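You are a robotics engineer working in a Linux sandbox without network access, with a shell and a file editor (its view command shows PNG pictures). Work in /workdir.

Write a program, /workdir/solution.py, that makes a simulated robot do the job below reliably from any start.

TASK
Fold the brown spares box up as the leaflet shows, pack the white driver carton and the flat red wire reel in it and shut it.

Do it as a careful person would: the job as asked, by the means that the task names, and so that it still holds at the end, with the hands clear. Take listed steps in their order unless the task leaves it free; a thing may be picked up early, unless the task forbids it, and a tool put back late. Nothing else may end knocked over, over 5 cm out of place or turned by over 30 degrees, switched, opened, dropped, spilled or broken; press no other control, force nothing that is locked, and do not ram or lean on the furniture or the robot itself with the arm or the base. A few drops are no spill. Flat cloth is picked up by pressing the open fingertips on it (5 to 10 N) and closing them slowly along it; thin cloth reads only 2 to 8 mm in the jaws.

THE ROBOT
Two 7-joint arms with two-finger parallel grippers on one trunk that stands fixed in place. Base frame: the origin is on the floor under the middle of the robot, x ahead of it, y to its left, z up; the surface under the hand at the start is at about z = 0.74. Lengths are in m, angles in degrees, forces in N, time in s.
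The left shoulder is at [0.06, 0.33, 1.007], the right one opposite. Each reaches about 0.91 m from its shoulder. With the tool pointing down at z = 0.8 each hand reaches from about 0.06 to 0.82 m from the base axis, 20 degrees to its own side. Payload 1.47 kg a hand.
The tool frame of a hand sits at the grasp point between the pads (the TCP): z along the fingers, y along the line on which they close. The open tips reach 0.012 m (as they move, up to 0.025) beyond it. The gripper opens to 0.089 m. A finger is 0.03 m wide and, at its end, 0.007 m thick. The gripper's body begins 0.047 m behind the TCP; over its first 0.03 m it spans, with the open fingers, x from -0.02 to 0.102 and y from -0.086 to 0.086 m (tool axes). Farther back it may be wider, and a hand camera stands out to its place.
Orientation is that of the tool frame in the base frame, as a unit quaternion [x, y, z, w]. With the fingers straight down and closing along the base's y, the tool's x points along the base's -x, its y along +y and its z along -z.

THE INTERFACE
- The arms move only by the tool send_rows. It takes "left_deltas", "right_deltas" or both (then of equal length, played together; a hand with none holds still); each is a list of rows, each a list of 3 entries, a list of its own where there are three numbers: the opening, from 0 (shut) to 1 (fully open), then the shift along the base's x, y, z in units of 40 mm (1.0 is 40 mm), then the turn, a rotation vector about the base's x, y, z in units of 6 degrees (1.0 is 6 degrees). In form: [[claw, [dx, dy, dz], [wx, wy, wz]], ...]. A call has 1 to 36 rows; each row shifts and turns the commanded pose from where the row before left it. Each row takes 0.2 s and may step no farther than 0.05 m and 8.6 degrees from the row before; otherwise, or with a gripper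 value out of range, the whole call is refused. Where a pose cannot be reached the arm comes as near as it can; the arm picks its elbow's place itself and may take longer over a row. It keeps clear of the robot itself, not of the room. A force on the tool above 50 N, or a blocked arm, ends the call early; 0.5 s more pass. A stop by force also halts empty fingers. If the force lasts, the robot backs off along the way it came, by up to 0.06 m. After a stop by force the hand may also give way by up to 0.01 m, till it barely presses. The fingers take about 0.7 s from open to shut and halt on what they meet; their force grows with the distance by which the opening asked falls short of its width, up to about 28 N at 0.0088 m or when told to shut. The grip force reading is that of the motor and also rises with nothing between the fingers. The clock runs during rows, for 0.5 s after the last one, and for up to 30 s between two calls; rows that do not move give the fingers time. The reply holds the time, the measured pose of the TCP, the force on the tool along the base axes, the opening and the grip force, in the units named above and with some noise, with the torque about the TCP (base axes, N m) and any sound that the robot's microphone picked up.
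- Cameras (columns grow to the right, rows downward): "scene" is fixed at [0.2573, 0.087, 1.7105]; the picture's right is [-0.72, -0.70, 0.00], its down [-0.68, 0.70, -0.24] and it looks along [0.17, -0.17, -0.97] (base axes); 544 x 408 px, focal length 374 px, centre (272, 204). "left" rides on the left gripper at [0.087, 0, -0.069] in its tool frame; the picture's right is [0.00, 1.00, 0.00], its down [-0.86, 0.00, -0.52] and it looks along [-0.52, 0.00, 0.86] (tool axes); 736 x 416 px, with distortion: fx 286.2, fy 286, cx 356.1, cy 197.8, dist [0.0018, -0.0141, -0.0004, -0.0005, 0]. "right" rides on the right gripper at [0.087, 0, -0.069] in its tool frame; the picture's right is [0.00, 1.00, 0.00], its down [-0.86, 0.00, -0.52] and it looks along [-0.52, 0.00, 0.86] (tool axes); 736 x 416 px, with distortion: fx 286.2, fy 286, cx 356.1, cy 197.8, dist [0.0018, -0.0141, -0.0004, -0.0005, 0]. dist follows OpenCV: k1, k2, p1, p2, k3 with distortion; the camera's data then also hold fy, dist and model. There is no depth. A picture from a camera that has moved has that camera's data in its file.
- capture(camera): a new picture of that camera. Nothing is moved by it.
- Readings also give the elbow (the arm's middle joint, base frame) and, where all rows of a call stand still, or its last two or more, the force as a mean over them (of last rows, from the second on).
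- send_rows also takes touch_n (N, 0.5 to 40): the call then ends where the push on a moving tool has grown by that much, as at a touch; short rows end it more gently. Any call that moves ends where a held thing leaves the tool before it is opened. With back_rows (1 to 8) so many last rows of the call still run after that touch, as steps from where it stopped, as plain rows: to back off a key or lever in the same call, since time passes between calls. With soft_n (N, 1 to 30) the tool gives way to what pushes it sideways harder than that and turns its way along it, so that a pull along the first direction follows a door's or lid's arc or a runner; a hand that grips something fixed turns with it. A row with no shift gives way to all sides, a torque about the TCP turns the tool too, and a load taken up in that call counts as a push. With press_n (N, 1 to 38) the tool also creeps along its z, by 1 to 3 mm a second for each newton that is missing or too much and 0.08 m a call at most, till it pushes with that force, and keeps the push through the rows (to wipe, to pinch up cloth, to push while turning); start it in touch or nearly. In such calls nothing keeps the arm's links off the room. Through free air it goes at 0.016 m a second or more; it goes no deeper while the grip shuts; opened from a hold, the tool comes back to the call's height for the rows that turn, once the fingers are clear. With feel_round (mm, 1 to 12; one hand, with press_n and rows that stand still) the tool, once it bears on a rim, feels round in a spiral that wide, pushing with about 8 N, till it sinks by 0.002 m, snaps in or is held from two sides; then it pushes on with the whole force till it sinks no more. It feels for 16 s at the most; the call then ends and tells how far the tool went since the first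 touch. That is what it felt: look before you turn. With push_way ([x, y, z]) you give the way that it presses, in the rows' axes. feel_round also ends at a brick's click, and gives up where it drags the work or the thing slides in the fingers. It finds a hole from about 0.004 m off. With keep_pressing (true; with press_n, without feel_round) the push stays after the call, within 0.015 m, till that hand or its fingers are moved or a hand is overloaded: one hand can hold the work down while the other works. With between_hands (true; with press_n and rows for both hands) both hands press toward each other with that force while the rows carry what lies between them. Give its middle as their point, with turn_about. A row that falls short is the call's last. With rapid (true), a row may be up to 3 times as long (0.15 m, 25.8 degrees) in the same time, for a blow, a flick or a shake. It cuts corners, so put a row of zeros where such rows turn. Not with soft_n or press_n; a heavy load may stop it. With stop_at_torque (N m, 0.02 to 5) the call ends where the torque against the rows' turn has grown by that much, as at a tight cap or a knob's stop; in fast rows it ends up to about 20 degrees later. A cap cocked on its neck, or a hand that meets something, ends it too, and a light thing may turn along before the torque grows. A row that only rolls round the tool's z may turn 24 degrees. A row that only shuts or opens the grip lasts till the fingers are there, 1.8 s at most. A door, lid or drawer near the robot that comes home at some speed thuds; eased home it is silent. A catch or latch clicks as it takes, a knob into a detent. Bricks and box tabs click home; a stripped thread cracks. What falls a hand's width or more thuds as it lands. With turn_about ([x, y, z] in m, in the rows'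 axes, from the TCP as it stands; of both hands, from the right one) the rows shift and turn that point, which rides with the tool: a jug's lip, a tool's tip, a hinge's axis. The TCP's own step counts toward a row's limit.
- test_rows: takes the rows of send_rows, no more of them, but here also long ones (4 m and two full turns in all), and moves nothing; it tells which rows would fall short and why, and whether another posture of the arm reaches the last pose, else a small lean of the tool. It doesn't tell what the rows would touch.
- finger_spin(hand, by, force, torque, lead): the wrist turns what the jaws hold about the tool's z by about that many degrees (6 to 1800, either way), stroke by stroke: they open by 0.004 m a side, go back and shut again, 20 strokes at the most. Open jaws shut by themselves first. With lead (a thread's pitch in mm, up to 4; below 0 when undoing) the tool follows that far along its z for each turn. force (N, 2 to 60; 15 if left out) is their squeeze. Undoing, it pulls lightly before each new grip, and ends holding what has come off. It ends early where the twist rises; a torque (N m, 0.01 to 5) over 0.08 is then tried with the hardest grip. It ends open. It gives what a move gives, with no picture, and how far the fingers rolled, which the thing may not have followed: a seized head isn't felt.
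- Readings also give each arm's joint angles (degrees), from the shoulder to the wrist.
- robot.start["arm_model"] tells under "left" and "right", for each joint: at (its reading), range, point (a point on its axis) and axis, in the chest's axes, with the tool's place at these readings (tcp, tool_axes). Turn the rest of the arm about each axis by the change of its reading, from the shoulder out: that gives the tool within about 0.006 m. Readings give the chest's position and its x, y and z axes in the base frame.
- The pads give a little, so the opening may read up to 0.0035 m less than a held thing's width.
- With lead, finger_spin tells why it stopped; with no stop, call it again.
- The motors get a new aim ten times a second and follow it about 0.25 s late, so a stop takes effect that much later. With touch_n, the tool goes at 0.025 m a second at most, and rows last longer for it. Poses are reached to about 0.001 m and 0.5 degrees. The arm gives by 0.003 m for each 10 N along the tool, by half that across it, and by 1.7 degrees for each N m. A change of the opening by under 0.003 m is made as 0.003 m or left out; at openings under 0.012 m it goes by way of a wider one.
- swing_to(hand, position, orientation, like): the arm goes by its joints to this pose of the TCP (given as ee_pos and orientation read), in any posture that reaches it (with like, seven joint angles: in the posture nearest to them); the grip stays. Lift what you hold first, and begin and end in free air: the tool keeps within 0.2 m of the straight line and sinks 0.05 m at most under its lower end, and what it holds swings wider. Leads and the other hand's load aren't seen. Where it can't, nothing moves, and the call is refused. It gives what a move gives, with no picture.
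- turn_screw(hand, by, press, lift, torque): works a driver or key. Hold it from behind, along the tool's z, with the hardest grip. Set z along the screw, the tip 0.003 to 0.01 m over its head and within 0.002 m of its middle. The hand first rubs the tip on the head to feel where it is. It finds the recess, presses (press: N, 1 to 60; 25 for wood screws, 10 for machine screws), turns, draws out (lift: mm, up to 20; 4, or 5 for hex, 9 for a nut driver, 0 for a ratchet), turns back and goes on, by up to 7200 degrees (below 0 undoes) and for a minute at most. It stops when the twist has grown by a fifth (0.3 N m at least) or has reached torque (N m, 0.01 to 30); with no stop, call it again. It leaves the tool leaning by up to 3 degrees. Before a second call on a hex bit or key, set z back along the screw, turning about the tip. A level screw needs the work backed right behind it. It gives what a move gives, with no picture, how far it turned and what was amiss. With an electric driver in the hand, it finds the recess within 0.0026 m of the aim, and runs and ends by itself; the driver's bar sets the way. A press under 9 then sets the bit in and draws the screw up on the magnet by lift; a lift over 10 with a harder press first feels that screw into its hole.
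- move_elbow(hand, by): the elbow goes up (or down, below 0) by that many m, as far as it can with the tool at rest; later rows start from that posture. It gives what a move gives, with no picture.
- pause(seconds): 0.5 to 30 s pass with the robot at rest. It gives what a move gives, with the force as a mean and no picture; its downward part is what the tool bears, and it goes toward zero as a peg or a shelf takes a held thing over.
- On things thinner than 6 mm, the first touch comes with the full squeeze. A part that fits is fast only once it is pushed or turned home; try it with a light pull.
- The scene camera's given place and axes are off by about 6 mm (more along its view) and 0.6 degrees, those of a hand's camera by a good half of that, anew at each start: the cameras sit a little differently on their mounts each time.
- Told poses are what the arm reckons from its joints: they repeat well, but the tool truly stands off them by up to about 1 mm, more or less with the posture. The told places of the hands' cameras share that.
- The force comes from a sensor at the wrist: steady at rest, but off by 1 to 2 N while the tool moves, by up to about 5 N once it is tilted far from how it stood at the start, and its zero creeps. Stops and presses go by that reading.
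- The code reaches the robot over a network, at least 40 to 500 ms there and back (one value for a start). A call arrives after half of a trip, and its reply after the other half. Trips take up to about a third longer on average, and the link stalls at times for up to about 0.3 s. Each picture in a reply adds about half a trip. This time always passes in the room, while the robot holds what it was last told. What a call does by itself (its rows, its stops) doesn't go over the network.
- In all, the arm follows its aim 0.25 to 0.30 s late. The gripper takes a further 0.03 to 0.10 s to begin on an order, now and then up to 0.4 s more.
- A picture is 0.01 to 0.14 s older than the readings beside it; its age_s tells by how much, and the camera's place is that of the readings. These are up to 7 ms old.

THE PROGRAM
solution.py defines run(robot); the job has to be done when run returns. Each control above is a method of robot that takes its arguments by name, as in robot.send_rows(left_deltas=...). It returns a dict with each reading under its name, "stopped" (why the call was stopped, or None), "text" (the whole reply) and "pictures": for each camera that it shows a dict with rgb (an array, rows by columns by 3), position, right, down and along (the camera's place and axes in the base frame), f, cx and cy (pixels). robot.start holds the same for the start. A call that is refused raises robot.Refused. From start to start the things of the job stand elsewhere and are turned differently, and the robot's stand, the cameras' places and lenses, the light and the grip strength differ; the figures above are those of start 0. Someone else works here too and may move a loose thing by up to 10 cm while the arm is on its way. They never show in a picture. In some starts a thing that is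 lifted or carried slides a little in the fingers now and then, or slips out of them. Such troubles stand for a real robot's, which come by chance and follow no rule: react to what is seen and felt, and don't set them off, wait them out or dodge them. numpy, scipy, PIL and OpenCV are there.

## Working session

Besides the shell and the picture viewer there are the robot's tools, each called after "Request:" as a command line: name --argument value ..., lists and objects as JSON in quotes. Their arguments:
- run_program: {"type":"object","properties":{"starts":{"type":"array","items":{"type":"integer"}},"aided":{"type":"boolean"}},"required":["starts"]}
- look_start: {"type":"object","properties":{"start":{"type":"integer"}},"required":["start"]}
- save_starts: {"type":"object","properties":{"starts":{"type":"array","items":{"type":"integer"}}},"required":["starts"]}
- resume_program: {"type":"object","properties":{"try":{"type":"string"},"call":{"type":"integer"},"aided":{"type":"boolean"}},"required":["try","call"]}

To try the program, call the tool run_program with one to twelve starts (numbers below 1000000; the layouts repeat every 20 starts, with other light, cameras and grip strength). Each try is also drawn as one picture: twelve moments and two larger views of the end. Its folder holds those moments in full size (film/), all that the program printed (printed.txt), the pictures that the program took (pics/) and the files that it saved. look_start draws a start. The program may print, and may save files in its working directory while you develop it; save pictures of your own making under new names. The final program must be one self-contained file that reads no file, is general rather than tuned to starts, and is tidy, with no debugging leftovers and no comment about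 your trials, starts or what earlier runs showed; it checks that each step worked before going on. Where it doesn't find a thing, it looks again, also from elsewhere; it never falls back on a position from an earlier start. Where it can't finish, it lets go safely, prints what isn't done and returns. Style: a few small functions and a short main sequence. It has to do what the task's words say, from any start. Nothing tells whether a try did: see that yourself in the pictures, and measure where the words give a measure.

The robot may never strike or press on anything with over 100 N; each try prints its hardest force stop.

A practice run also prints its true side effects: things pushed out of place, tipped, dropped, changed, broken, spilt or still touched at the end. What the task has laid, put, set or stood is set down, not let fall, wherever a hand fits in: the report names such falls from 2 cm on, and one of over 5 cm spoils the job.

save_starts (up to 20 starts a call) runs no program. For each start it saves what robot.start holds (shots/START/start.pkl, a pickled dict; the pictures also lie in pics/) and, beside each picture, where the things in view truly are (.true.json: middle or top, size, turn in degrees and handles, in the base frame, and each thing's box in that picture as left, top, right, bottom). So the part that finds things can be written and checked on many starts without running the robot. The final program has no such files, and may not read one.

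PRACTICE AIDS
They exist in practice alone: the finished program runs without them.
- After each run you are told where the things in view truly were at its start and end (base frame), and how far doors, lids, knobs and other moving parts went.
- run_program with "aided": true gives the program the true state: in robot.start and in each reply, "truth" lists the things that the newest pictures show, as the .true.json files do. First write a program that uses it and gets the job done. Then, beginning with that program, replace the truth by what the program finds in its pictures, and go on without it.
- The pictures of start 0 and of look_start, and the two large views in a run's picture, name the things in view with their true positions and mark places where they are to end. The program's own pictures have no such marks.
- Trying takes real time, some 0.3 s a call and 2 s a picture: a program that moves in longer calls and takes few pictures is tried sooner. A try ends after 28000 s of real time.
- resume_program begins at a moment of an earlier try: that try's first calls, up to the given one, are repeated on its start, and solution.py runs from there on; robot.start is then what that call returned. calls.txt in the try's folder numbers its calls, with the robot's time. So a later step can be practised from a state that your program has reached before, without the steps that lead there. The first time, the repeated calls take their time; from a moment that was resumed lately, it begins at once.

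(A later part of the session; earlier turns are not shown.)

Request:
run_program --starts '[11,4,2,6,8]' --aided true

```text
start 11: the program ran to its end; ended at 1241 s after 606 calls; force stops 1, the hardest at 50 N; side effects: none; picture: runs/063_start11/film.png
truly, at the start (base frame, m): brown spares box middle [0.402, -0.114, 0.741], turned 155.0 degrees; white driver carton middle [0.301, 0.177, 0.748], turned -15.0 degrees; brown spares box inside top [0.401, -0.116, 0.743], turned 155.0 degrees; flat red wire reel middle [0.415, 0.142, 0.748], turned -90.0 degrees; brown spares box inner wall middle [0.473, 0.036, 0.741], turned to -0.0 degrees (shut 90.0, open 0.0); brown spares box back wall middle [0.357, -0.208, 0.741], turned to -0.0 degrees (shut 90.0, open 0.0); brown spares box left back ear middle [0.466, -0.258, 0.741], turned to 0.0 degrees (shut 90.0, open 0.0); brown spares box left side middle [0.51, -0.165, 0.741], turned to -0.0 degrees (shut 90.0, open 0.0); blue workshop t-shirt middle [0.578, 0.358, 0.784], its own corners (two of the hem, then the upper outer ends) [[0.672, 0.366, 0.744], [0.568, 0.339, 0.742], [0.658, 0.487, 0.752], [0.647, 0.298, 0.741]], the middle of its top edge [0.467, 0.39, 0.744], 12% lying open; brown spares box right front ear middle [0.338, 0.03, 0.741], turned to -0.0 degrees (shut 90.0, open 0.0); brown spares box wall top middle [0.46, 0.008, 0.741], turned to -0.0 degrees (shut 90.0, open 0.0); box leaflet middle [0.669, -0.181, 0.873], turned -96.0 degrees; brown spares box front wall middle [0.446, -0.02, 0.741], turned to -0.0 degrees (shut 90.0, open 0.0); brown spares box lid middle [0.315, -0.298, 0.741], turned to 0.0 degrees (shut 90.0, open 0.0); brown spares box left lid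 wing middle [0.411, -0.347, 0.741], turned to 0.0 degrees (shut 90.0, open 0.0); brown spares box left front ear middle [0.553, -0.072, 0.741], turned to -0.0 degrees (shut 90.0, open 0.0)
truly, at the end (base frame, m): brown spares box middle [0.406, 0.102, 0.741], turned -179.0 degrees; brown spares box lid middle [0.406, 0.095, 0.796], turned to 92.5 degrees (shut 90.0, open 0.0); brown spares box wall top middle [0.404, 0.175, 0.797], turned to 90.4 degrees (shut 90.0, open 0.0); brown spares box right lid wing middle [0.318, 0.096, 0.775], turned to 88.1 degrees (shut 90.0, open 0.0); brown spares box lid flap middle [0.404, 0.167, 0.773], turned to 87.2 degrees (shut 90.0, open 0.0); brown spares box right side middle [0.314, 0.1, 0.769], turned to 89.3 degrees (shut 90.0, open 0.0); brown spares box inner wall middle [0.404, 0.171, 0.769], turned to 88.9 degrees (shut 90.0, open 0.0); brown spares box back wall middle [0.407, 0.024, 0.769], turned to 87.7 degrees (shut 90.0, open 0.0); brown spares box front wall middle [0.404, 0.179, 0.769], turned to 89.5 degrees (shut 90.0, open 0.0); brown spares box left lid wing middle [0.493, 0.099, 0.775], turned to 88.3 degrees (shut 90.0, open 0.0); brown spares box left back ear middle [0.469, 0.029, 0.769], turned to 89.5 degrees (shut 90.0, open 0.0); brown spares box left side middle [0.497, 0.103, 0.769], turned to 89.3 degrees (shut 90.0, open 0.0); box leaflet middle [0.673, -0.182, 0.873], turned -97.0 degrees; blue workshop t-shirt middle [0.578, 0.357, 0.783], its own corners (two of the hem, then the upper outer ends) [[0.672, 0.366, 0.744], [0.568, 0.339, 0.742], [0.658, 0.487, 0.752], [0.647, 0.298, 0.741]], the middle of its top edge [0.467, 0.39, 0.744], 12% lying open
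truly, parts that move: brown spares box inner wall turns from 90 (shut) to 0 (open) degrees: -0 at the start, -8 to 99 on the way, 88.9 at the end; brown spares box back wall turns from 90 (shut) to 0 (open) degrees: -0 at the start, -0.2 to 90.5 on the way, 87.7 at the end; brown spares box left back ear turns from 90 (shut) to 0 (open) degrees: 0 at the start, -14.6 to 159.8 on the way, 89.5 at the end; brown spares box left side turns from 90 (shut) to 0 (open) degrees: -0 at the start, -0 to 141.8 on the way, 89.3 at the end; brown spares box right front ear turns from 90 (shut) to 0 (open) degrees: -0 at the start, -12.6 to 160.8 on the way, 89.6 at the end; brown spares box wall top turns from 90 (shut) to 0 (open) degrees: -0 at the start, -0 to 111.8 on the way, 90.4 at the end; brown spares box front wall turns from 90 (shut) to 0 (open) degrees: -0 at the start, -0 to 90.9 on the way, 89.5 at the end; brown spares box lid turns from 90 (shut) to 0 (open) degrees: 0 at the start, -0.2 to 92.5 on the way, 92.5 at the end

start 4: the program ran to its end; ended at 1130 s after 579 calls; force stops 0; side effects: none; picture: runs/063_start4/film.png
truly, at the start (base frame, m): brown spares box middle [0.458, -0.166, 0.741], turned -172.0 degrees; white driver carton middle [0.4, 0.123, 0.748], turned 112.0 degrees; brown spares box inside top [0.458, -0.167, 0.743], turned -172.0 degrees; flat red wire reel middle [0.503, 0.099, 0.748], turned -79.0 degrees; brown spares box lid middle [0.486, -0.367, 0.741], turned to 0.0 degrees (shut 90.0, open 0.0); brown spares box left lid wing middle [0.594, -0.355, 0.741], turned to 0.0 degrees (shut 90.0, open 0.0); brown spares box back wall middle [0.473, -0.269, 0.741], turned to -0.0 degrees (shut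 90.0, open 0.0); brown spares box left back ear middle [0.59, -0.251, 0.741], turned to 0.0 degrees (shut 90.0, open 0.0); brown spares box lid flap middle [0.499, -0.46, 0.741], turned to 0.0 degrees (shut 90.0, open 0.0); brown spares box right lid wing middle [0.38, -0.385, 0.741], turned to 0.0 degrees (shut 90.0, open 0.0); brown spares box inner wall middle [0.435, -0.002, 0.741], turned to -0.0 degrees (shut 90.0, open 0.0); brown spares box right back ear middle [0.354, -0.284, 0.741], turned to 0.0 degrees (shut 90.0, open 0.0); brown spares box left side middle [0.576, -0.149, 0.741], turned to -0.0 degrees (shut 90.0, open 0.0); brown spares box wall top middle [0.439, -0.032, 0.741], turned to -0.0 degrees (shut 90.0, open 0.0); box leaflet middle [0.724, -0.13, 0.873], turned -75.0 degrees; brown spares box front wall middle [0.444, -0.062, 0.741], turned to -0.0 degrees (shut 90.0, open 0.0)
truly, at the end (base frame, m): brown spares box middle [0.401, 0.072, 0.741], turned -180.0 degrees; brown spares box lid middle [0.401, 0.065, 0.796], turned to 92.7 degrees (shut 90.0, open 0.0); brown spares box wall top middle [0.401, 0.146, 0.797], turned to 89.1 degrees (shut 90.0, open 0.0); brown spares box right lid wing middle [0.313, 0.068, 0.775], turned to 88.1 degrees (shut 90.0, open 0.0); brown spares box lid flap middle [0.401, 0.138, 0.772], turned to 87.1 degrees (shut 90.0, open 0.0); brown spares box right side middle [0.309, 0.072, 0.769], turned to 89.3 degrees (shut 90.0, open 0.0); brown spares box inner wall middle [0.401, 0.142, 0.77], turned to 90.2 degrees (shut 90.0, open 0.0); brown spares box back wall middle [0.401, -0.005, 0.769], turned to 87.7 degrees (shut 90.0, open 0.0); brown spares box front wall middle [0.401, 0.149, 0.769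], turned to 89.5 degrees (shut 90.0, open 0.0); brown spares box left lid wing middle [0.489, 0.069, 0.775], turned to 88.1 degrees (shut 90.0, open 0.0); brown spares box left back ear middle [0.464, -0.001, 0.769], turned to 89.5 degrees (shut 90.0, open 0.0); brown spares box left side middle [0.493, 0.073, 0.769], turned to 89.3 degrees (shut 90.0, open 0.0); box leaflet middle [0.724, -0.13, 0.873], turned -75.0 degrees; blue workshop t-shirt middle [0.628, 0.308, 0.784], its own corners (two of the hem, then the upper outer ends) [[0.722, 0.316, 0.744], [0.618, 0.289, 0.742], [0.708, 0.437, 0.752], [0.697, 0.248, 0.741]], the middle of its top edge [0.517, 0.34, 0.744], 12% lying open
truly, parts that move: brown spares box lid turns from 90 (shut) to 0 (open) degrees: 0 at the start, -0.4 to 92.7 on the way, 92.7 at the end; brown spares box left lid wing turns from 90 (shut) to 0 (open) degrees: 0 at the start, 0 to 165.1 on the way, 88.1 at the end; brown spares box back wall turns from 90 (shut) to 0 (open) degrees: -0 at the start, -0.1 to 90.5 on the way, 87.7 at the end; brown spares box left back ear turns from 90 (shut) to 0 (open) degrees: 0 at the start, -13.3 to 159.3 on the way, 89.5 at the end; brown spares box lid flap turns from 90 (shut) to 0 (open) degrees: 0 at the start, 0 to 119.9 on the way, 87.1 at the end; brown spares box right lid wing turns from 90 (shut) to 0 (open) degrees: 0 at the start, 0 to 161.1 on the way, 88.1 at the end; brown spares box inner wall turns from 90 (shut) to 0 (open) degrees: -0 at the start, -7.4 to 108.2 on the way, 90.2 at the end; brown spares box right back ear turns from 90 (shut) to 0 (open) degrees: 0 at the start, -13.3 to 162 on the way, 89.5 at the end

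start 2: the program ran to its end; ended at 1118 s after 594 calls; force stops 1, the hardest at 50 N; side effects: none; picture: runs/063_start2/film.png
truly, at the start (base frame, m): brown spares box middle [0.468, -0.173, 0.741], turned 174.0 degrees; white driver carton middle [0.354, 0.113, 0.748], turned 61.0 degrees; brown spares box inside top [0.468, -0.175, 0.743], turned 174.0 degrees; flat red wire reel middle [0.468, 0.126, 0.748], turned -73.0 degrees; brown spares box inner wall middle [0.486, -0.009, 0.741], turned to -0.0 degrees (shut 90.0, open 0.0); brown spares box back wall middle [0.457, -0.277, 0.741], turned to -0.0 degrees (shut 90.0, open 0.0); brown spares box wall top middle [0.483, -0.039, 0.741], turned to -0.0 degrees (shut 90.0, open 0.0); brown spares box right back ear middle [0.339, -0.263, 0.741], turned to 0.0 degrees (shut 90.0, open 0.0); brown spares box right side middle [0.35, -0.161, 0.741], turned to -0.0 degrees (shut 90.0, open 0.0); brown spares box front wall middle [0.479, -0.07, 0.741], turned to -0.0 degrees (shut 90.0, open 0.0); brown spares box right front ear middle [0.361, -0.059, 0.741], turned to -0.0 degrees (shut 90.0, open 0.0); brown spares box lid middle [0.447, -0.376, 0.741], turned to 0.0 degrees (shut 90.0, open 0.0); brown spares box right lid wing middle [0.339, -0.367, 0.741], turned to 0.0 degrees (shut 90.0, open 0.0); brown spares box left back ear middle [0.576, -0.288, 0.741], turned to 0.0 degrees (shut 90.0, open 0.0); brown spares box left side middle [0.587, -0.186, 0.741], turned to -0.0 degrees (shut 90.0, open 0.0); blue workshop t-shirt middle [0.628, 0.358, 0.784], its own corners (two of the hem, then the upper outer ends) [[0.722, 0.366, 0.744], [0.618, 0.339, 0.742], [0.708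, 0.487, 0.752], [0.697, 0.298, 0.741]], the middle of its top edge [0.517, 0.39, 0.744], 12% lying open
truly, at the end (base frame, m): brown spares box middle [0.441, 0.097, 0.741], turned -180.0 degrees; brown spares box lid middle [0.441, 0.09, 0.8], turned to 90.0 degrees (shut 90.0, open 0.0); brown spares box wall top middle [0.441, 0.171, 0.797], turned to 87.8 degrees (shut 90.0, open 0.0); brown spares box right lid wing middle [0.354, 0.094, 0.779], turned to 87.9 degrees (shut 90.0, open 0.0); brown spares box lid flap middle [0.441, 0.162, 0.78], turned to 89.4 degrees (shut 90.0, open 0.0); brown spares box right side middle [0.349, 0.097, 0.769], turned to 89.1 degrees (shut 90.0, open 0.0); brown spares box inner wall middle [0.441, 0.167, 0.77], turned to 91.5 degrees (shut 90.0, open 0.0); brown spares box back wall middle [0.442, 0.019, 0.769], turned to 87.5 degrees (shut 90.0, open 0.0); brown spares box front wall middle [0.441, 0.174, 0.769], turned to 89.5 degrees (shut 90.0, open 0.0); brown spares box left lid wing middle [0.529, 0.095, 0.779], turned to 88.0 degrees (shut 90.0, open 0.0); brown spares box left back ear middle [0.504, 0.024, 0.769], turned to 89.4 degrees (shut 90.0, open 0.0); brown spares box left side middle [0.533, 0.098, 0.769], turned to 89.1 degrees (shut 90.0, open 0.0); box leaflet middle [0.727, -0.149, 0.873], turned -94.0 degrees; blue workshop t-shirt middle [0.628, 0.358, 0.784], its own corners (two of the hem, then the upper outer ends) [[0.722, 0.366, 0.744], [0.618, 0.339, 0.742], [0.708, 0.487, 0.752], [0.697, 0.298, 0.741]], the middle of its top edge [0.517, 0.39, 0.744], 12% lying open
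truly, parts that move: brown spares box inner wall turns from 90 (shut) to 0 (open) degrees: -0 at the start, -7.1 to 109.5 on the way, 91.5 at the end; brown spares box back wall turns from 90 (shut) to 0 (open) degrees: -0 at the start, -0.6 to 90.5 on the way, 87.5 at the end; brown spares box wall top turns from 90 (shut) to 0 (open) degrees: -0 at the start, -0 to 110.4 on the way, 87.8 at the end; brown spares box right back ear turns from 90 (shut) to 0 (open) degrees: 0 at the start, -11.8 to 159.7 on the way, 89.4 at the end; brown spares box right side turns from 90 (shut) to 0 (open) degrees: -0 at the start, -0 to 140.4 on the way, 89.1 at the end; brown spares box front wall turns from 90 (shut) to 0 (open) degrees: -0 at the start, -0.1 to 90.8 on the way, 89.5 at the end; brown spares box right front ear turns from 90 (shut) to 0 (open) degrees: -0 at the start, -11.8 to 161.5 on the way, 89.6 at the end; brown spares box lid turns from 90 (shut) to 0 (open) degrees: 0 at the start, -0.2 to 90 on the way, 90 at the end

start 6: the program ran to its end; ended at 1132 s after 582 calls; force stops 0; side effects: none; picture: runs/063_start6/film.png
truly, at the start (base frame, m): brown spares box middle [0.413, -0.108, 0.741], turned 160.0 degrees; white driver carton middle [0.335, 0.16, 0.748], turned 133.0 degrees; brown spares box inside top [0.412, -0.11, 0.743], turned 160.0 degrees; flat red wire reel middle [0.447, 0.158, 0.748], turned -82.0 degrees; brown spares box back wall middle [0.378, -0.207, 0.741], turned to -0.0 degrees (shut 90.0, open 0.0); brown spares box left back ear middle [0.491, -0.245, 0.741], turned to 0.0 degrees (shut 90.0, open 0.0); brown spares box lid middle [0.345, -0.3, 0.741], turned to 0.0 degrees (shut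 90.0, open 0.0); brown spares box left side middle [0.525, -0.148, 0.741], turned to -0.0 degrees (shut 90.0, open 0.0); brown spares box left lid wing middle [0.445, -0.339, 0.741], turned to 0.0 degrees (shut 90.0, open 0.0); brown spares box right back ear middle [0.266, -0.165, 0.741], turned to 0.0 degrees (shut 90.0, open 0.0); brown spares box inner wall middle [0.468, 0.048, 0.741], turned to -0.0 degrees (shut 90.0, open 0.0); brown spares box wall top middle [0.458, 0.019, 0.741], turned to -0.0 degrees (shut 90.0, open 0.0); brown spares box right lid wing middle [0.242, -0.267, 0.741], turned to 0.0 degrees (shut 90.0, open 0.0); brown spares box right side middle [0.301, -0.068, 0.741], turned to -0.0 degrees (shut 90.0, open 0.0); brown spares box right front ear middle [0.335, 0.028, 0.741], turned to -0.0 degrees (shut 90.0, open 0.0); brown spares box front wall middle [0.448, -0.01, 0.741], turned to -0.0 degrees (shut 90.0, open 0.0)
truly, at the end (base frame, m): brown spares box middle [0.396, 0.097, 0.741], turned -179.0 degrees; brown spares box lid middle [0.397, 0.09, 0.799], turned to 90.6 degrees (shut 90.0, open 0.0); brown spares box wall top middle [0.395, 0.171, 0.797], turned to 89.6 degrees (shut 90.0, open 0.0); brown spares box lid flap middle [0.395, 0.162, 0.778], turned to 88.9 degrees (shut 90.0, open 0.0); brown spares box right side middle [0.305, 0.095, 0.769], turned to 89.2 degrees (shut 90.0, open 0.0); brown spares box inner wall middle [0.395, 0.167, 0.769], turned to 89.6 degrees (shut 90.0, open 0.0); brown spares box back wall middle [0.398, 0.019, 0.769], turned to 87.6 degrees (shut 90.0, open 0.0); brown spares box front wall middle [0.395, 0.174, 0.769], turned to 89.5 degrees (shut 90.0, open 0.0); brown spares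 box left lid wing middle [0.484, 0.096, 0.778], turned to 88.0 degrees (shut 90.0, open 0.0); brown spares box left back ear middle [0.461, 0.025, 0.769], turned to 89.4 degrees (shut 90.0, open 0.0); brown spares box left side middle [0.488, 0.099, 0.769], turned to 89.2 degrees (shut 90.0, open 0.0); box leaflet middle [0.69, -0.089, 0.873], turned -90.0 degrees; blue workshop t-shirt middle [0.578, 0.358, 0.784], its own corners (two of the hem, then the upper outer ends) [[0.672, 0.366, 0.744], [0.568, 0.339, 0.742], [0.658, 0.487, 0.752], [0.647, 0.298, 0.741]], the middle of its top edge [0.467, 0.39, 0.744], 12% lying open
truly, parts that move: brown spares box back wall turns from 90 (shut) to 0 (open) degrees: -0 at the start, -0.6 to 90.5 on the way, 87.6 at the end; brown spares box left back ear turns from 90 (shut) to 0 (open) degrees: 0 at the start, -13.6 to 162.1 on the way, 89.4 at the end; brown spares box lid turns from 90 (shut) to 0 (open) degrees: 0 at the start, -0.4 to 90.6 on the way, 90.6 at the end; brown spares box left side turns from 90 (shut) to 0 (open) degrees: -0 at the start, -0 to 141.3 on the way, 89.2 at the end; brown spares box left lid wing turns from 90 (shut) to 0 (open) degrees: 0 at the start, 0 to 162.5 on the way, 88 at the end; brown spares box right back ear turns from 90 (shut) to 0 (open) degrees: 0 at the start, -11.9 to 160.8 on the way, 89.4 at the end; brown spares box inner wall turns from 90 (shut) to 0 (open) degrees: -0 at the start, -7.2 to 99.1 on the way, 89.6 at the end; brown spares box wall top turns from 90 (shut) to 0 (open) degrees: -0 at the start, -0 to 111.2 on the way, 89.6 at the end

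start 8: the program ran to its end; ended at 1230 s after 590 calls; force stops 0; side effects: none; picture: runs/063_start8/film.png
truly, at the start (base frame, m): brown spares box middle [0.418, -0.163, 0.741], turned -168.0 degrees; white driver carton middle [0.311, 0.187, 0.748], turned 74.0 degrees; brown spares box inside top [0.418, -0.165, 0.743], turned -168.0 degrees; flat red wire reel middle [0.412, 0.136, 0.748], turned -71.0 degrees; brown spares box inner wall middle [0.384, -0.001, 0.741], turned to -0.0 degrees (shut 90.0, open 0.0); brown spares box wall top middle [0.39, -0.031, 0.741], turned to -0.0 degrees (shut 90.0, open 0.0); brown spares box back wall middle [0.439, -0.265, 0.741], turned to -0.0 degrees (shut 90.0, open 0.0); brown spares box left front ear middle [0.513, -0.038, 0.741], turned to -0.0 degrees (shut 90.0, open 0.0); brown spares box front wall middle [0.396, -0.061, 0.741], turned to -0.0 degrees (shut 90.0, open 0.0); brown spares box right side middle [0.301, -0.187, 0.741], turned to -0.0 degrees (shut 90.0, open 0.0); brown spares box right back ear middle [0.322, -0.288, 0.741], turned to 0.0 degrees (shut 90.0, open 0.0); brown spares box left side middle [0.534, -0.138, 0.741], turned to -0.0 degrees (shut 90.0, open 0.0); brown spares box left back ear middle [0.555, -0.239, 0.741], turned to 0.0 degrees (shut 90.0, open 0.0); brown spares box lid middle [0.459, -0.362, 0.741], turned to 0.0 degrees (shut 90.0, open 0.0); brown spares box right front ear middle [0.28, -0.087, 0.741], turned to -0.0 degrees (shut 90.0, open 0.0); box leaflet middle [0.679, -0.114, 0.873], turned -80.0 degrees
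truly, at the end (base frame, m): brown spares box middle [0.368, 0.097, 0.741], turned -180.0 degrees; brown spares box lid middle [0.368, 0.089, 0.798], turned to 91.3 degrees (shut 90.0, open 0.0); brown spares box wall top middle [0.368, 0.17, 0.797], turned to 88.5 degrees (shut 90.0, open 0.0); brown spares box right lid wing middle [0.28, 0.093, 0.777], turned to 88.0 degrees (shut 90.0, open 0.0); brown spares box lid flap middle [0.368, 0.162, 0.776], turned to 88.3 degrees (shut 90.0, open 0.0); brown spares box right side middle [0.276, 0.096, 0.769], turned to 89.2 degrees (shut 90.0, open 0.0); brown spares box inner wall middle [0.368, 0.166, 0.77], turned to 90.7 degrees (shut 90.0, open 0.0); brown spares box back wall middle [0.368, 0.019, 0.769], turned to 87.6 degrees (shut 90.0, open 0.0); brown spares box front wall middle [0.368, 0.173, 0.769], turned to 89.5 degrees (shut 90.0, open 0.0); brown spares box left lid wing middle [0.456, 0.093, 0.777], turned to 88.0 degrees (shut 90.0, open 0.0); brown spares box left back ear middle [0.431, 0.023, 0.769], turned to 89.5 degrees (shut 90.0, open 0.0); brown spares box left side middle [0.46, 0.097, 0.769], turned to 89.2 degrees (shut 90.0, open 0.0); box leaflet middle [0.679, -0.114, 0.873], turned -80.0 degrees; blue workshop t-shirt middle [0.578, 0.358, 0.784], its own corners (two of the hem, then the upper outer ends) [[0.672, 0.366, 0.744], [0.568, 0.339, 0.742], [0.658, 0.487, 0.752], [0.647, 0.298, 0.741]], the middle of its top edge [0.467, 0.39, 0.744], 12% lying open
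truly, parts that move: brown spares box inner wall turns from 90 (shut) to 0 (open) degrees: -0 at the start, -7.4 to 109.5 on the way, 90.7 at the end; brown spares box wall top turns from 90 (shut) to 0 (open) degrees: -0 at the start, -0 to 112.3 on the way, 88.5 at the end; brown spares box back wall turns from 90 (shut) to 0 (open) degrees: -0 at the start, -0.1 to 90.5 on the way, 87.6 at the end; brown spares box left front ear turns from 90 (shut) to 0 (open) degrees: -0 at the start, -17.7 to 161.9 on the way, 89.6 at the end; brown spares box front wall turns from 90 (shut) to 0 (open) degrees: -0 at the start, -0 to 91.3 on the way, 89.5 at the end; brown spares box right side turns from 90 (shut) to 0 (open) degrees: -0 at the start, -0 to 138.2 on the way, 89.2 at the end; brown spares box right back ear turns from 90 (shut) to 0 (open) degrees: 0 at the start, -7.2 to 161.5 on the way, 89.5 at the end; brown spares box left side turns from 90 (shut) to 0 (open) degrees: -0 at the start, -0 to 142.6 on the way, 89.2 at the end
```

```bash
cd /workdir; ./sm 063; for s in 2 4 6 8 11; do echo "-- $s"; ./lg 063_start$s . 2000 | awk '/#STEP 14/{f=1} f' | grep -E 'TRUE|fit_box' | tail -5 | cut -c1-200; done
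```

```text
== 063_start11 0:0 1:41 2:106 3:155 4:174 5:207 5:237 6:262 7:294 8:332 9:356 10:397 11:415 12:516 13:532 14:570 
* pry False
135 shot<look MOVED leaflet [ 3. -1. 0.]
219 fold_ear<fold_back_ears r [-51.9 -84.4 14.3] F[ 0.1 -0.6 0.2] g0.0 STOP the force on the tool passed its limit at 50
Trying again: the right arm ran into something.
* pry False
404 raise_lid<fold_back_wall r [ -0.9 -350.5 8.6] F[ 0.1 -0.8 -0.3] g0.0 q[ 97 -27 -106 153 18 25 -26] E-472
* pry False
* pry False
The box is folded, packed and shut.
== 063_start2 0:0 1:41 2:106 2:132 3:181 4:200 5:233 6:250 7:282 8:320 9:346 10:387 11:402 12:503 13:519 14:557 
115 push<hold_down l [ 476. -113.1 5.2] F[-0.8 -0.4 1.8] g0.0 STOP the force on the tool passed its limit at 50
Trying again: the left arm ran into something.
* pry False
181 shot<look MOVED leaflet [3. 0. 0.]
* pry False
* pry False
* pry False
The box is folded, packed and shut.
== 063_start4 0:0 1:42 2:107 3:153 4:172 5:205 6:222 7:254 8:292 9:317 10:373 11:389 12:490 13:506 14:544 
* pry False
* pry False
* pry False
* pry False
The box is folded, packed and shut.
== 063_start6 0:0 1:40 2:105 3:154 4:173 5:206 6:223 7:255 8:293 9:319 10:375 11:391 12:492 13:508 14:546 
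* pry False
134 shot<look MOVED leaflet [ 5. -1. 0.]
* pry False
* pry False
* pry False
* pry False
The box is folded, packed and shut.
== 063_start8 0:0 1:42 2:107 3:141 4:160 5:193 6:210 7:242 8:280 9:354 10:395 11:414 12:500 13:516 14:554 
122 fold_panel<fold_near_side r [-167.4 19.2 119.5] F[-0.1 0.3 0.5] g0.0 q[ 40 -43 -2 167 -1 55 27] E-436
* pry False
402 raise_lid<fold_back_wall r [ 0.3 -351.4 8.6] F[-0.3 0. -0.2] g0.0 q[ 86 -23 -97 159 25 26 -34] E-456
403 raise_lid<fold_back_wall r [ -0.1 -161.9 209. ] F[-0.4 -0.9 0.6] g0.0 q[ 60 -30 -31 150 23 40 13] E-437
* pry False
The box is folded, packed and shut.
-- 2
590 shot<shut_lid TRUE bw=88 fw=90 iw=91.5 fw=88 l=90 fl=89 nw=88 ns=89 wt=87.8 box(441,97,0.0) carton(408,101,-180.0) e reel(485,103,99.0)
* fit_box (441.3,99.7,0.3) 673 bw=85 l=94
* fit_box (441.3,99.6,0.3) 679 bw=85 l=94
* fit_box (441.3,99.8,0.3) 507 bw=54 l=41
* fit_box (441.3,99.8,0.3) 507 bw=54 l=41
-- 4
575 shot<shut_lid TRUE bw=88 fw=90 iw=90.2 fw=88 l=93 fl=87 nw=88 ns=89 wt=89.1 box(401,72,0.0) carton(365,72,0.0) e reel(444,73,116.0)
* fit_box (402.7,70.1,-0.1) 631 bw=86 l=92
* fit_box (402.7,70.6,-0.1) 852 bw=85 l=93
* fit_box (402.7,70.6,0.1) 464 bw=46 l=47
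* fit_box (402.8,70.6,0.1) 455 bw=39 l=43
-- 6
578 shot<shut_lid TRUE bw=88 fw=90 iw=89.6 fw=88 l=91 fl=89 nw=88 ns=89 wt=89.6 box(396,97,1.0) carton(362,100,1.0) e reel(440,102,100.0)
* fit_box (396.7,99.2,1.2) 637 bw=85 l=94
* fit_box (396.4,99.3,1.2) 627 bw=85 l=94
* fit_box (396.9,99.2,1.4) 488 bw=48 l=41
* fit_box (396.9,99.2,1.3) 488 bw=48 l=41
-- 8
586 shot<shut_lid TRUE bw=88 fw=90 iw=90.7 fw=88 l=91 fl=88 nw=88 ns=89 wt=88.5 box(368,97,0.0) carton(334,100,-180.0) e reel(410,100,135.0)
* fit_box (371.2,97.9,0.1) 652 bw=85 l=94
* fit_box (371.2,97.9,0.1) 649 bw=85 l=94
* fit_box (371.3,98.1,0.1) 491 bw=48 l=40
* fit_box (371.3,98.1,0.1) 492 bw=48 l=40
-- 11
602 shot<shut_lid TRUE bw=88 fw=90 iw=88.9 fw=88 l=92 fl=87 nw=88 ns=89 wt=90.4 box(406,102,1.0) carton(371,103,-179.0) e reel(449,105,108.0)
* fit_box (408.0,101.9,1.0) 647 bw=85 l=94
* fit_box (408.0,101.9,1.0) 653 bw=85 l=94
* fit_box (408.0,102.2,1.1) 517 bw=47 l=40
* fit_box (408.0,102.2,1.1) 512 bw=47 l=40
```

```bash
cd /workdir && for s in 2 4 6 8 11; do echo "-- $s"; ./lg 063_start$s . 2000 | grep -E 'push<pry|\* pry|fit_angle (near side|far side|wall top|flap|near wing|far wing)' | cut -c1-100 | awk '/push/{sub(/push<pry /,""); sub(/ g0.*/,""); if (n++%2==0) printf "z%s ", $(NF>0?0:0); else printf "| %s ", $0; next} /fit_angle/{printf "{%s} ", $NF; next} {print}' | sed -E 's/z[0-9]+ [lr] //; s/\| [0-9]+ [lr]/|/'; done | cut -c1-170; ./lg 063_start11 '^(20[89]|21[0-9]|22[01]) ' ; ./lg 063_start2 '^(11[0-6]) '
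```

```text
-- 2
{1.5} [-157.7 17.2 0.4] F[-13.3 -1.9 0.9] | [-105.6 20.1 44.7] F[ 0.1 -0.1 0.2] * pry False
{9.0} [-160.8 17.7 0.3] F[-15. -0.6 1.8] | [-128.7 19.2 44.4] F[-3.8 -1.1 1.2] * pry True
{82.5} {84.0} {84.0} {0.0} [159.9 17.2 2.5] F[13.4 -0.4 0. ] | [134.6 16.9 46.4] F[ 7.7 -2.9 6.1] * pry True
{82.5} {-4.5} [ 0.2 203.7 1. ] F[ 0.1 11.5 0.1] | [ 0.4 170.7 55.8] F[ 0.1 -0.1 -0.1] * pry False
[ 0. 201.9 1.7] F[-0.4 12.2 2.5] | [ 0.4 157.7 55.9] F[1.1 2.8 0.9] * pry True
{57.0} {1.5} [ 0.4 -335.5 0.1] F[ 1.7 -12.4 1.1] | [ 0.5 -318. 37.1] F[-0.7 -7.6 4.7] * pry True
{22.5} {24.0} {55.5} {-1.5} [-146. -212.3 0.4] F[-11.1 -0.6 1.2] | [ -99.4 -209.9 39.1] F[0.3 0.5 0.5] * pry False
{1.5} [-147.6 -211.4 0.1] F[-12.9 1. 2.1] | [-120.7 -210.4 37.9] F[-3.1 -0.4 0.8] * pry True
{85.5} {-1.5} [ 147.2 -210.5 1.8] F[11.5 1. -0.2] | [ 96.4 -209.6 35.9] F[ 0.7 -0.2 0.7] * pry False
{0.0} [ 146.6 -210. 2.7] F[12.5 0.4 1.5] | [ 120.3 -210.1 37.4] F[ 4.9 -0.2 2.5] * pry True
{85.5} -- 4
{0.0} [-153.2 17.3 0.2] F[-12.8 -2.6 1.5] | [-129.5 18.8 45.7] F[-7.1 -2.8 5.2] * pry True
{79.5} {82.5} {84.0} {84.0} {0.0} [162.8 18.4 3.7] F[13.2 1. 0.6] | [138.1 18.6 47.3] F[ 7.3 -2.2 4.6] * pry True
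{82.5} {-4.5} [ -0.4 207.7 1.2] F[-0. 12.2 2.8] | [ -0.1 176.9 55. ] F[-0.5 0.3 0.9] * pry False
[ -1. 206.5 1. ] F[-1.4 10.9 2.8] | [ -0.4 166.2 55.8] F[-1.4 3. 1.3] * pry True
{57.0} {1.5} [ -0.1 -336.5 0.7] F[ 0.9 -11.4 1.4] | [ -0.3 -293.5 36.6] F[0.4 0.3 0.4] * pry False
{4.5} [ -0.5 -335.7 0.9] F[ 1.1 -14.1 1.2] | [ 0.1 -312.7 37.1] F[-0.1 -4.3 2.3] * pry True
{25.5} {28.5} {54.0} {-1.5} [-143.2 -212.2 1.1] F[-11. -0.1 0.9] | [ -82.4 -209.9 40. ] F[0.1 0.1 0.7] * pry False
{0.0} [-145.2 -211.7 0.9] F[-13.4 1. 1.8] | [-123.9 -211.4 39.4] F[-4.9 -1.6 1.9] * pry True
{85.5} {-1.5} [ 149.4 -209.8 3.8] F[12.2 0.8 -0.1] | [ 96.9 -209.6 36.8] F[ 0.5 -0.3 0.6] * pry False
{0.0} [ 148.4 -210. 4.4] F[12.9 -0.7 1.5] | [ 120.6 -209. 38.2] F[ 4.6 -0.5 2.5] * pry True
{87.0} -- 6
{1.5} [-156.8 18.4 1.2] F[-11.8 -1.6 -0.3] | [-96.8 20.2 44.9] F[-0.2 0. 0. ] * pry False
{7.5} [-161. 19. 1.9] F[-13.3 -0.1 0.8] | [-131.6 19.6 45.1] F[-4.7 -1.3 2.4] * pry True
{82.5} {82.5} {84.0} {1.5} [160.7 18.3 3.3] F[13.3 0.9 0.1] | [135.5 18.4 46.6] F[ 7.9 -2.6 5.7] * pry True
{82.5} {-6.0} [ -0.2 203.5 0.3] F[ 0.9 12. -0.4] | [ 0.4 176. 55.7] F[0.6 0.1 0. ] * pry False
[ -0.8 202.3 1.1] F[ 0.3 12.8 1.9] | [ -0.3 163.6 55.1] F[1.2 3.6 1. ] * pry True
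{57.0} {1.5} [ -0.5 -336.1 1. ] F[ 1. -11.1 -0.2] | [ -0.1 -293.2 36.4] F[-0. -0.2 -0.1] * pry False
{3.0} [ 0. -335. 0.4] F[ 0.9 -12.9 0.7] | [ 0.4 -312.2 37. ] F[ 0.7 -4.6 1.8] * pry True
{24.0} {28.5} {55.5} {-1.5} [-146.9 -212.1 0.2] F[-12.3 -1.3 0.8] | [ -98.4 -210.4 39.1] F[ 0.4 -0.5 -0.1] * pry False
{1.5} [-148.6 -212.3 0.6] F[-12.5 0.7 0.9] | [-122.9 -211.9 38.8] F[-3.8 -2. 1.6] * pry True
{85.5} {-1.5} [ 147.4 -209.7 2.6] F[12.5 -0. 0.3] | [ 95.7 -209. 36.4] F[-0. -0.2 0.3] * pry False
{1.5} [ 146.9 -210.4 3.6] F[12.8 0.4 1.3] | [ 120. -210.2 38.4] F[ 4.6 -0.8 2.3] * pry True
{85.5} -- 8
{0.0} [-156.9 18.1 1.4] F[-14.4 -3.8 5.3] | [-133.7 19. 45.5] F[-7.4 -2.7 4.1] * pry True
{81.0} {81.0} {81.0} {1.5} [162.4 19.1 4. ] F[14.1 1.3 -0.3] | [136.8 18.7 47.8] F[ 7.3 -1.7 5.5] * pry True
{84.0} {-4.5} [ -0.1 205.6 1.2] F[ 0.8 11.2 -0.2] | [ 0.2 176.7 55. ] F[ 0.6 0. -0.7] * pry False
[ 0. 203.9 1.7] F[ 0.1 12.4 2.1] | [ 0.1 165.5 55.3] F[0.4 3.2 0.9] * pry True
{57.0} {1.5} [ 0.3 -334.7 1. ] F[ 0.4 -10.7 1.4] | [ 0.1 -317.3 37.6] F[-0.9 -6.3 2.5] * pry True
{22.5} {24.0} {55.5} {-3.0} [-144.3 -212.8 1.8] F[-11.1 -0.3 -0.2] | [ -94.5 -210.9 39.7] F[-0.3 0.5 -0.2] * pry False
{-3.0} [-145.9 -211.4 1.3] F[-11.1 0.1 0.3] | [-124.2 -211.7 38.8] F[-5.5 -2.5 1.3] * pry True
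{87.0} {-1.5} [ 148.7 -210. 3.8] F[11.9 -0.2 -0.4] | [ 127.4 -209.8 40.7] F[ 6.3 -1.4 3.6] * pry True
{87.0} -- 11
{0.0} [-154.3 18.4 2.4] F[-12.8 -3.1 -0.5] | [-102.1 20.2 46.9] F[-0.1 -0.4 -0.2] * pry False
{1.5} [-159.5 19.4 3.7] F[-15.3 -1.1 1.3] | [-127.1 19.8 45.9] F[-3.3 -1. -1.3] * pry True
{82.5} {82.5} {84.0} {1.5} [162.9 18.4 6.3] F[14.1 1.1 -0.2] | [137.6 18.1 49.3] F[ 7.6 -2.5 5.4] * pry True
{84.0} {-4.5} [ -0.7 205.9 0.8] F[ 0.4 11.6 0.1] | [ 0.5 176.5 55.5] F[0.3 0.4 0.3] * pry False
[ 0. 205.1 1.5] F[-0. 12. 2.3] | [ 0.4 167.1 55.4] F[-0.8 4.2 2.2] * pry True
{57.0} {1.5} [ -0.5 -335.5 1.9] F[ 0.2 -10.4 0.9] | [ -0.6 -318.8 38.7] F[-0. -6.3 2.5] * pry True
{22.5} {22.5} {55.5} {-3.0} [-144.6 -212.2 1.9] F[-11.7 -1.1 2. ] | [-102.7 -209.6 40.9] F[ 0.4 -0.5 0. ] * pry False
{0.0} [-144.7 -211.2 1.8] F[-13.2 0.8 1.8] | [-117.4 -211.1 39.1] F[-2.7 -1.9 -0.9] * pry True
{90.0} {0.0} [ 149.4 -209.9 5.4] F[12.2 -0.1 -0.6] | [ 96.1 -209.3 38.1] F[ 0.5 -0.6 0.2] * pry False
{3.0} [ 148.6 -209.9 7.1] F[12.8 0.7 0.4] | [ 123.3 -210.1 41. ] F[ 5.3 -1.5 2.2] * pry True
{88.5} 
== runs/063_start11
208 fold_ear<fold_back_ears r [ 131.2 -111.4 69.4] F[ 0.1 -0.2 0.2] g0.0
209 feel<lower r [ 131.3 -111.2 14.9] F[ 0.1 -0.2 0.3] g0.0
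210 fold_ear<fold_back_ears r [ 64.7 -42.8 13.9] F[-0.3 -0.3 0.1] g0.0
211 fold_ear<fold_back_ears r [ 65.8 -103.5 104.3] F[ 0.1 -0.6 0.1] g0.0
212 rise<look r [ 65.4 -103.4 118.4] F[ 0. -0.3 -0.3] g0.0
213 rise<look r [ 66. -103.7 170.5] F[ 0.2 -0.6 -0.1] g0.0
214 shot<look r [ 66.1 -103.5 170.5] F[ 0.3 -0.1 0.2] g0.0
215 shot<look TRUE fbe=84 fs=75 ns=84 box(401,28,0.0)
216 turn_round<fold_back_ears r [ -0.6 -139.9 129.6] F[0.3 0.1 0.2] g0.0
217 fold_ear<fold_back_ears r [-131.8 -111.2 70. ] F[-0.1 -0.4 -0.1] g0.0
218 feel<lower r [-131.5 -111.7 14.7] F[ 0.3 -0.7 0. ] g0.0
219 fold_ear<fold_back_ears r [-51.9 -84.4 14.3] F[ 0.1 -0.6 0.2] g0.0 STOP the force on the tool passed its limit at 50
220 grip<let_go r [-53.1 -85.7 14. ] F[ 0.3 -1. 0.9] g0.0
221 rise<let_go r [-53.1 -85.7 28.5] F[ 0.1 -0.5 -0.2] g0.0
== runs/063_start2
110 rise<hold_down l [440.3 180.3 309.9] F[ 0.2 -0.6 0. ] g0.0
111 hold_down<fold_near_side l [ 474.7 -112.2 70.7] F[ 0.3 -0.6 -0.1] g0.0
112 feel<lower l [ 474.3 -111.3 15.9] F[ 0.2 -0.5 -0.1] g0.0
113 feel<hold_down l [ 475. -111.9 5.5] F[ 0.6 -0.9 0.9] g0.0 STOP touch
114 hold_down<fold_near_side l [ 475.4 -112.4 4.7] F[-3.1 3.2 13. ] g0.0
115 push<hold_down l [ 476. -113.1 5.2] F[-0.8 -0.4 1.8] g0.0 STOP the force on the tool passed its limit at 50
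116 grip<let_go r [ 429.9 -330. 230.3] F[-0.2 -0.1 0.1] g0.0
```

```bash
cd /workdir && ./lg 063_start11 '^(39[6-9]|40[0-9]|41[0-5]) ' ; ./lg 063_start8 '^(39[6-9]|40[0-9]|41[0-4]) '; ./lg 063_start8 . 2000 | awk '/#STEP 8/{f=1} /#STEP 9/{f=0} f' | cut -c1-150 | tail -62
```

```text
== runs/063_start11
396 shot<look r [ -0.1 -245.2 170.7] F[-0.1 -0.5 0.3] g0.0
397 shot<look TRUE fw=90 iw=88.8 fs=89 fl=26 ns=89 wt=90.5 box(401,105,0.0)
398 rise<hold_front_wall l [ -2.3 -158.1 9.9] F[-1.2 0.1 -0.3] g0.0
399 rise<hold_front_wall l [ 3.7 -163.3 110. ] F[-1.4 -0.3 -0.4] g0.0
400 straddle<hold_front_wall l [-0.8 72.8 76. ] F[-0.4 0.1 -0.1] g43.9
401 feel<lower l [-0.8 73.1 31.7] F[-0.2 -0.5 0.1] g43.9
402 hold_front_wall<fold_back_wall l [-0.4 73.1 16.7] F[-0.3 -0.2 0.2] g16.4
403 grip<hold_front_wall l [-0.2 72.1 17.2] F[-0.3 -0.4 0.1] g9.6
404 raise_lid<fold_back_wall r [ -0.9 -350.5 8.6] F[ 0.1 -0.8 -0.3] g0.0 q[ 97 -27 -106 153 18 25 -26] E-472
405 raise_lid<fold_back_wall r [ 0.6 -163.3 208.4] F[ 0.5 -1.9 0.5] g0.0 q[ 72 -25 -44 143 20 38 14] E-429
406 raise_lid<fold_back_wall r [ 0.2 -59.6 222.4] F[ 0.6 -1.7 -0.1] g0.0
407 fold_back_wall<attempt r [ 0. -131.2 217.7] F[ 0.3 -1.4 -0.2] g0.0
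408 tuck_elbow<fold_back_wall r [ 0.5 -131.7 217.9] F[ 0.3 -1.6 0.1] g0.0 q[ 68 -19 -36 140 28 40 11] E-395
409 fold_back_wall<attempt r [ 0.2 -198.9 190.6] F[ 0.3 -1.4 -0.2] g0.0 q[ 62 -24 -41 146 25 41 4] E-423
410 tuck_elbow<fold_back_wall r [ 0.3 -198.7 190.7] F[ 0.2 -1.3 -0.2] g0.0 q[ 54 -22 -33 146 30 43 0] E-403
411 fold_back_wall<attempt r [ -0.5 -254.7 143.5] F[ 0.4 -1.1 -0.2] g0.0
412 tuck_elbow<fold_back_wall r [ -0.9 -254.2 143.9] F[ 0.3 -1.1 0. ] g0.0 q[ 34 -16 -23 149 40 46 -17] E-369
413 fold_back_wall<attempt r [ 0.9 -292.5 80.9] F[-0.2 -1.1 0. ] g0.0
414 fold_back_wall<attempt r [ -0.9 -351.7 145.9] F[ 0.4 -0.9 -0.3] g0.0
415 tuck_elbow<fold_back_wall r [ -1.1 -351.2 145.6] F[ 0.3 -1. -0.1] g0.0 q[ 24 -18 -31 148 31 55 -25] E-375
== runs/063_start8
396 rise<hold_front_wall l [ -1.6 -157.8 12.1] F[-0.5 0.6 -0.5] g0.0
397 rise<hold_front_wall l [ 1.2 -163.7 110.2] F[-0.1 0.2 -0.3] g0.0
398 straddle<hold_front_wall l [ 0.9 72.5 76.1] F[ 0. 0.1 -0.1] g44.4
399 feel<lower l [-1.4 72.7 30.5] F[-0.4 0.2 -0.1] g44.4
400 hold_front_wall<fold_back_wall l [ 0.4 73.1 17.7] F[-0.4 0.2 -0.4] g16.0
401 grip<hold_front_wall l [ 0.6 72.9 17.9] F[-0.1 -0.3 -0.4] g9.6
402 raise_lid<fold_back_wall r [ 0.3 -351.4 8.6] F[-0.3 0. -0.2] g0.0 q[ 86 -23 -97 159 25 26 -34] E-456
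403 raise_lid<fold_back_wall r [ -0.1 -161.9 209. ] F[-0.4 -0.9 0.6] g0.0 q[ 60 -30 -31 150 23 40 13] E-437
404 raise_lid<fold_back_wall r [ -0.4 -58.9 222.3] F[-0.4 -0.6 0.4] g0.0
405 fold_back_wall<attempt r [ 0.2 -131.3 217.5] F[-0.6 -0.4 0.5] g0.0 q[ 62 -26 -29 146 25 39 15] E-421
406 tuck_elbow<fold_back_wall r [ 0.3 -131. 217.7] F[-0.4 -0.2 -0.1] g0.0 q[ 53 -24 -20 146 32 41 11] E-402
407 fold_back_wall<attempt r [ -0.3 -199.7 191.6] F[-0.7 -0.3 0. ] g0.0 q[ 47 -29 -26 153 28 43 2] E-423
408 tuck_elbow<fold_back_wall r [ -0.1 -199.5 191.5] F[-0.1 -0.4 -0.4] g0.0 q[ 34 -27 -14 152 36 46 -3] E-391
409 fold_back_wall<attempt r [ -0.8 -254.9 143.5] F[-0.5 -0.4 0.2] g0.0
410 tuck_elbow<fold_back_wall r [ -0.8 -254.9 143.5] F[-0.1 -0.3 0.1] g0.0 q[ 31 -25 -21 157 36 45 -14] E-389
411 fold_back_wall<attempt r [ -0.4 -292.6 81.1] F[-0.3 0.5 -0.1] g0.0
412 tuck_elbow<fold_back_wall r [ -0.2 -292.4 80.9] F[-0.1 -0.3 0. ] g0.0 q[ 33 -15 -29 158 44 41 -31] E-370
413 fold_back_wall<attempt r [ 0.1 -351. 145.7] F[-0.4 -0.4 0. ] g0.0
414 tuck_elbow<fold_back_wall r [ -0.1 -350.4 145.3] F[-0.4 -0.2 -0.1] g0.0 q[ 7 -24 -17 154 32 58 -28] E-356
293 roll_inner_wall<lock_front_wall l [ 1.2 70.2 16.5] F[-1.8 -3.1 8.5] g18.8
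294 roll_inner_wall<lock_front_wall l [ 1.3 70.3 15.5] F[-3. -2.1 12.5] g18.8
295 grip<roll_inner_wall l [ 0.6 69.6 15.8] F[-1.1 -2.2 0. ] g24.8
296 seat_tabs<lock_front_wall l [ 0.7 72.7 20.2] F[ 0. -2.8 -1.2] g24.8
297 seat_tabs<lock_front_wall l [ 1. 72.1 21.1] F[-1.3 -2.4 1.3] g16.0
298 grip<seat_tabs l [ 0.3 73.1 20.3] F[-0.1 -2.8 -0.1] g24.4
299 seat_tabs<lock_front_wall l [ 0.6 73.5 80.4] F[ 0.1 0. -0.2] g23.6
300 seat_tabs<lock_front_wall l [-0.4 73. 72. ] F[ 0.4 -0.2 0.1] g0.0
301 feel<seat_tabs l [-0.8 72.7 66.1] F[0.5 0.3 0.6] g0.0 STOP touch
302 seat_tabs<lock_front_wall l [ 0.4 70.4 58.6] F[-3.3 -1.1 10. ] g0.0
303 rise<seat_tabs l [ 0.6 71. 73.2] F[-0.1 -0. 0. ] g0.0
304 rise<seat_tabs l [ 0.2 70.1 80.5] F[ 0.3 0.1 -0.2] g0.0
305 roll_inner_wall<lock_front_wall l [ 0.4 173.3 58.4] F[0.2 0.1 0. ] g48.0
306 roll_inner_wall<lock_front_wall l [ 0.3 108.1 58.1] F[ 0. 0. -0.4] g48.0
307 roll_inner_wall<lock_front_wall l [ 0.6 60.9 59. ] F[-0.7 5.9 4.7] g50.4
308 roll_inner_wall<lock_front_wall l [ 0.8 60.7 55.5] F[-1. 10.7 8.4] g52.0
309 roll_inner_wall<lock_front_wall l [ 1.1 59.9 53.2] F[-5.4 14. 17.1] g53.2
310 roll_inner_wall<lock_front_wall l [ 1.2 61.8 49.2] F[-7.6 22.8 29.7] g56.0
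311 roll_inner_wall<lock_front_wall l [ 1.5 64.8 39.2] F[ 0.4 22.4 13.7] g67.6
312 roll_inner_wall<lock_front_wall l [ 1.9 67.1 31.3] F[-1.2 19.7 14.1] g64.8
313 roll_inner_wall<lock_front_wall l [ 1.8 69.5 23.9] F[ 2.2 15.3 8.6] g61.6
314 roll_inner_wall<lock_front_wall l [ 1.9 72.4 19.3] F[ 2.7 13.8 5.2] g55.2
315 roll_inner_wall<lock_front_wall l [ 1.7 73.6 13.4] F[1.6 5.2 2.6] g48.0
316 roll_inner_wall<lock_front_wall l [ 0.8 69.6 13.2] F[ 2.6 -1.4 0.1] g39.6
317 roll_inner_wall<lock_front_wall l [ 0.3 70. 13.5] F[ 0.2 -4.6 2. ] g36.0
318 roll_inner_wall<lock_front_wall l [ 0.5 73.1 15.3] F[-0.8 0.9 8.3] g40.8
319 grip<roll_inner_wall l [ 0.1 73.3 15.3] F[0.9 3. 0. ] g38.4
320 seat_tabs<lock_front_wall l [-0.7 75.3 19.1] F[ 1.4 4.7 -0.4] g37.6
321 seat_tabs<lock_front_wall l [-0.8 75.4 19.4] F[0.7 5.4 0. ] g37.2
322 grip<seat_tabs l [-0.8 75.5 19.5] F[1.3 3.1 0.2] g35.2
323 seat_tabs<lock_front_wall l [-0. 70.8 48.4] F[ 0.4 -0.7 1. ] g34.0 STOP the held thing left the tool; the commanded
324 seat_tabs<lock_front_wall l [ 0.1 73.4 79.5] F[ 0.2 0.5 -0.1] g34.0
325 seat_tabs<lock_front_wall l [ 0.1 73.3 72.7] F[-0. 0.1 -0.3] g34.0
326 feel<seat_tabs l [-0.2 72.7 64.3] F[-0.4 0.4 1.4] g34.4 STOP touch
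327 seat_tabs<lock_front_wall l [ 1.9 68. 59.3] F[-1.8 -4.5 12.1] g35.6
328 rise<seat_tabs l [ 2.2 68.5 74.3] F[-0.2 0.1 -0.3] g35.2
329 rise<seat_tabs l [ 1.8 67.5 80.2] F[ 0.2 -0.2 -0.3] g34.4
330 roll_inner_wall<lock_front_wall l [ -0.4 173.8 57.9] F[ 0.2 -0.1 -0.2] g48.4
331 roll_inner_wall<lock_front_wall l [ 0.3 107.7 58.1] F[-0.4 0.7 -0.8] g48.4
332 roll_inner_wall<lock_front_wall l [ 0.3 57.6 58.4] F[-0.4 2.1 0.1] g48.8
333 roll_inner_wall<lock_front_wall l [ 0.1 56.3 52.9] F[-0.9 2.3 0.3] g48.8
334 roll_inner_wall<lock_front_wall l [ 0.5 55.1 47.4] F[ 2. 2.6 -0.5] g48.8
335 roll_inner_wall<lock_front_wall l [ 0.2 54.7 38.6] F[0.2 1.1 2. ] g48.8
336 roll_inner_wall<lock_front_wall l [ 0. 55.7 30.3] F[0.6 1.1 2.1] g45.2
337 roll_inner_wall<lock_front_wall l [ 0. 58.1 24.5] F[1.2 0.6 2.3] g39.6 STOP the held thing left the tool; the commanded
338 roll_inner_wall<lock_front_wall l [-0.3 59. 24.6] F[-0.3 -0. 1.6] g39.6
339 roll_inner_wall<lock_front_wall l [ 0.8 62.8 17.8] F[ 0.5 -0.9 1.4] g31.6
340 roll_inner_wall<lock_front_wall l [-0.3 66. 14.3] F[ 0.7 -0.9 1.1] g24.0
341 roll_inner_wall<lock_front_wall l [-0.1 72.7 12.8] F[-0.9 5.6 7.5] g9.2
342 roll_inner_wall<lock_front_wall l [-0.2 72. 12.4] F[-1.9 -1.1 8.2] g11.2
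343 roll_inner_wall<lock_front_wall l [ 0.4 70.7 11.3] F[-1.3 -5.3 5.1] g14.8
344 roll_inner_wall<lock_front_wall l [ 0.3 72.8 10.9] F[ 0.1 -3.5 2.6] g9.6 <<heard: click, click
345 grip<roll_inner_wall l [ 0. 72.8 11. ] F[0.2 0.1 0.2] g24.4
346 seat_tabs<lock_front_wall l [ 0.1 74.2 19.8] F[ 0.1 0.2 -0.3] g24.4
347 seat_tabs<lock_front_wall l [-0.4 73.2 20.4] F[-0.8 1.3 -0.2] g9.6
348 grip<seat_tabs l [-0.4 72.5 19.8] F[0.1 0.1 0. ] g24.4
349 seat_tabs<lock_front_wall l [-0.1 73.5 79.3] F[-0. 0.6 -0.1] g24.4
350 seat_tabs<lock_front_wall l [ 1.3 73.5 72.7] F[-0.1 -0. 0. ] g0.0
351 feel<seat_tabs l [-0.9 72.3 59. ] F[0. 0. 0.4] g0.0 STOP touch
352 seat_tabs<lock_front_wall l [-0.6 71. 57.5] F[-11.8 5.4 30.2] g0.0
353 rise<seat_tabs l [-0. 71.3 72.4] F[ 0.1 0.2 -0.2] g0.0
354 rise<seat_tabs l [-0.5 71.2 80.8] F[-0.1 0.4 -0.3] g0.0
```

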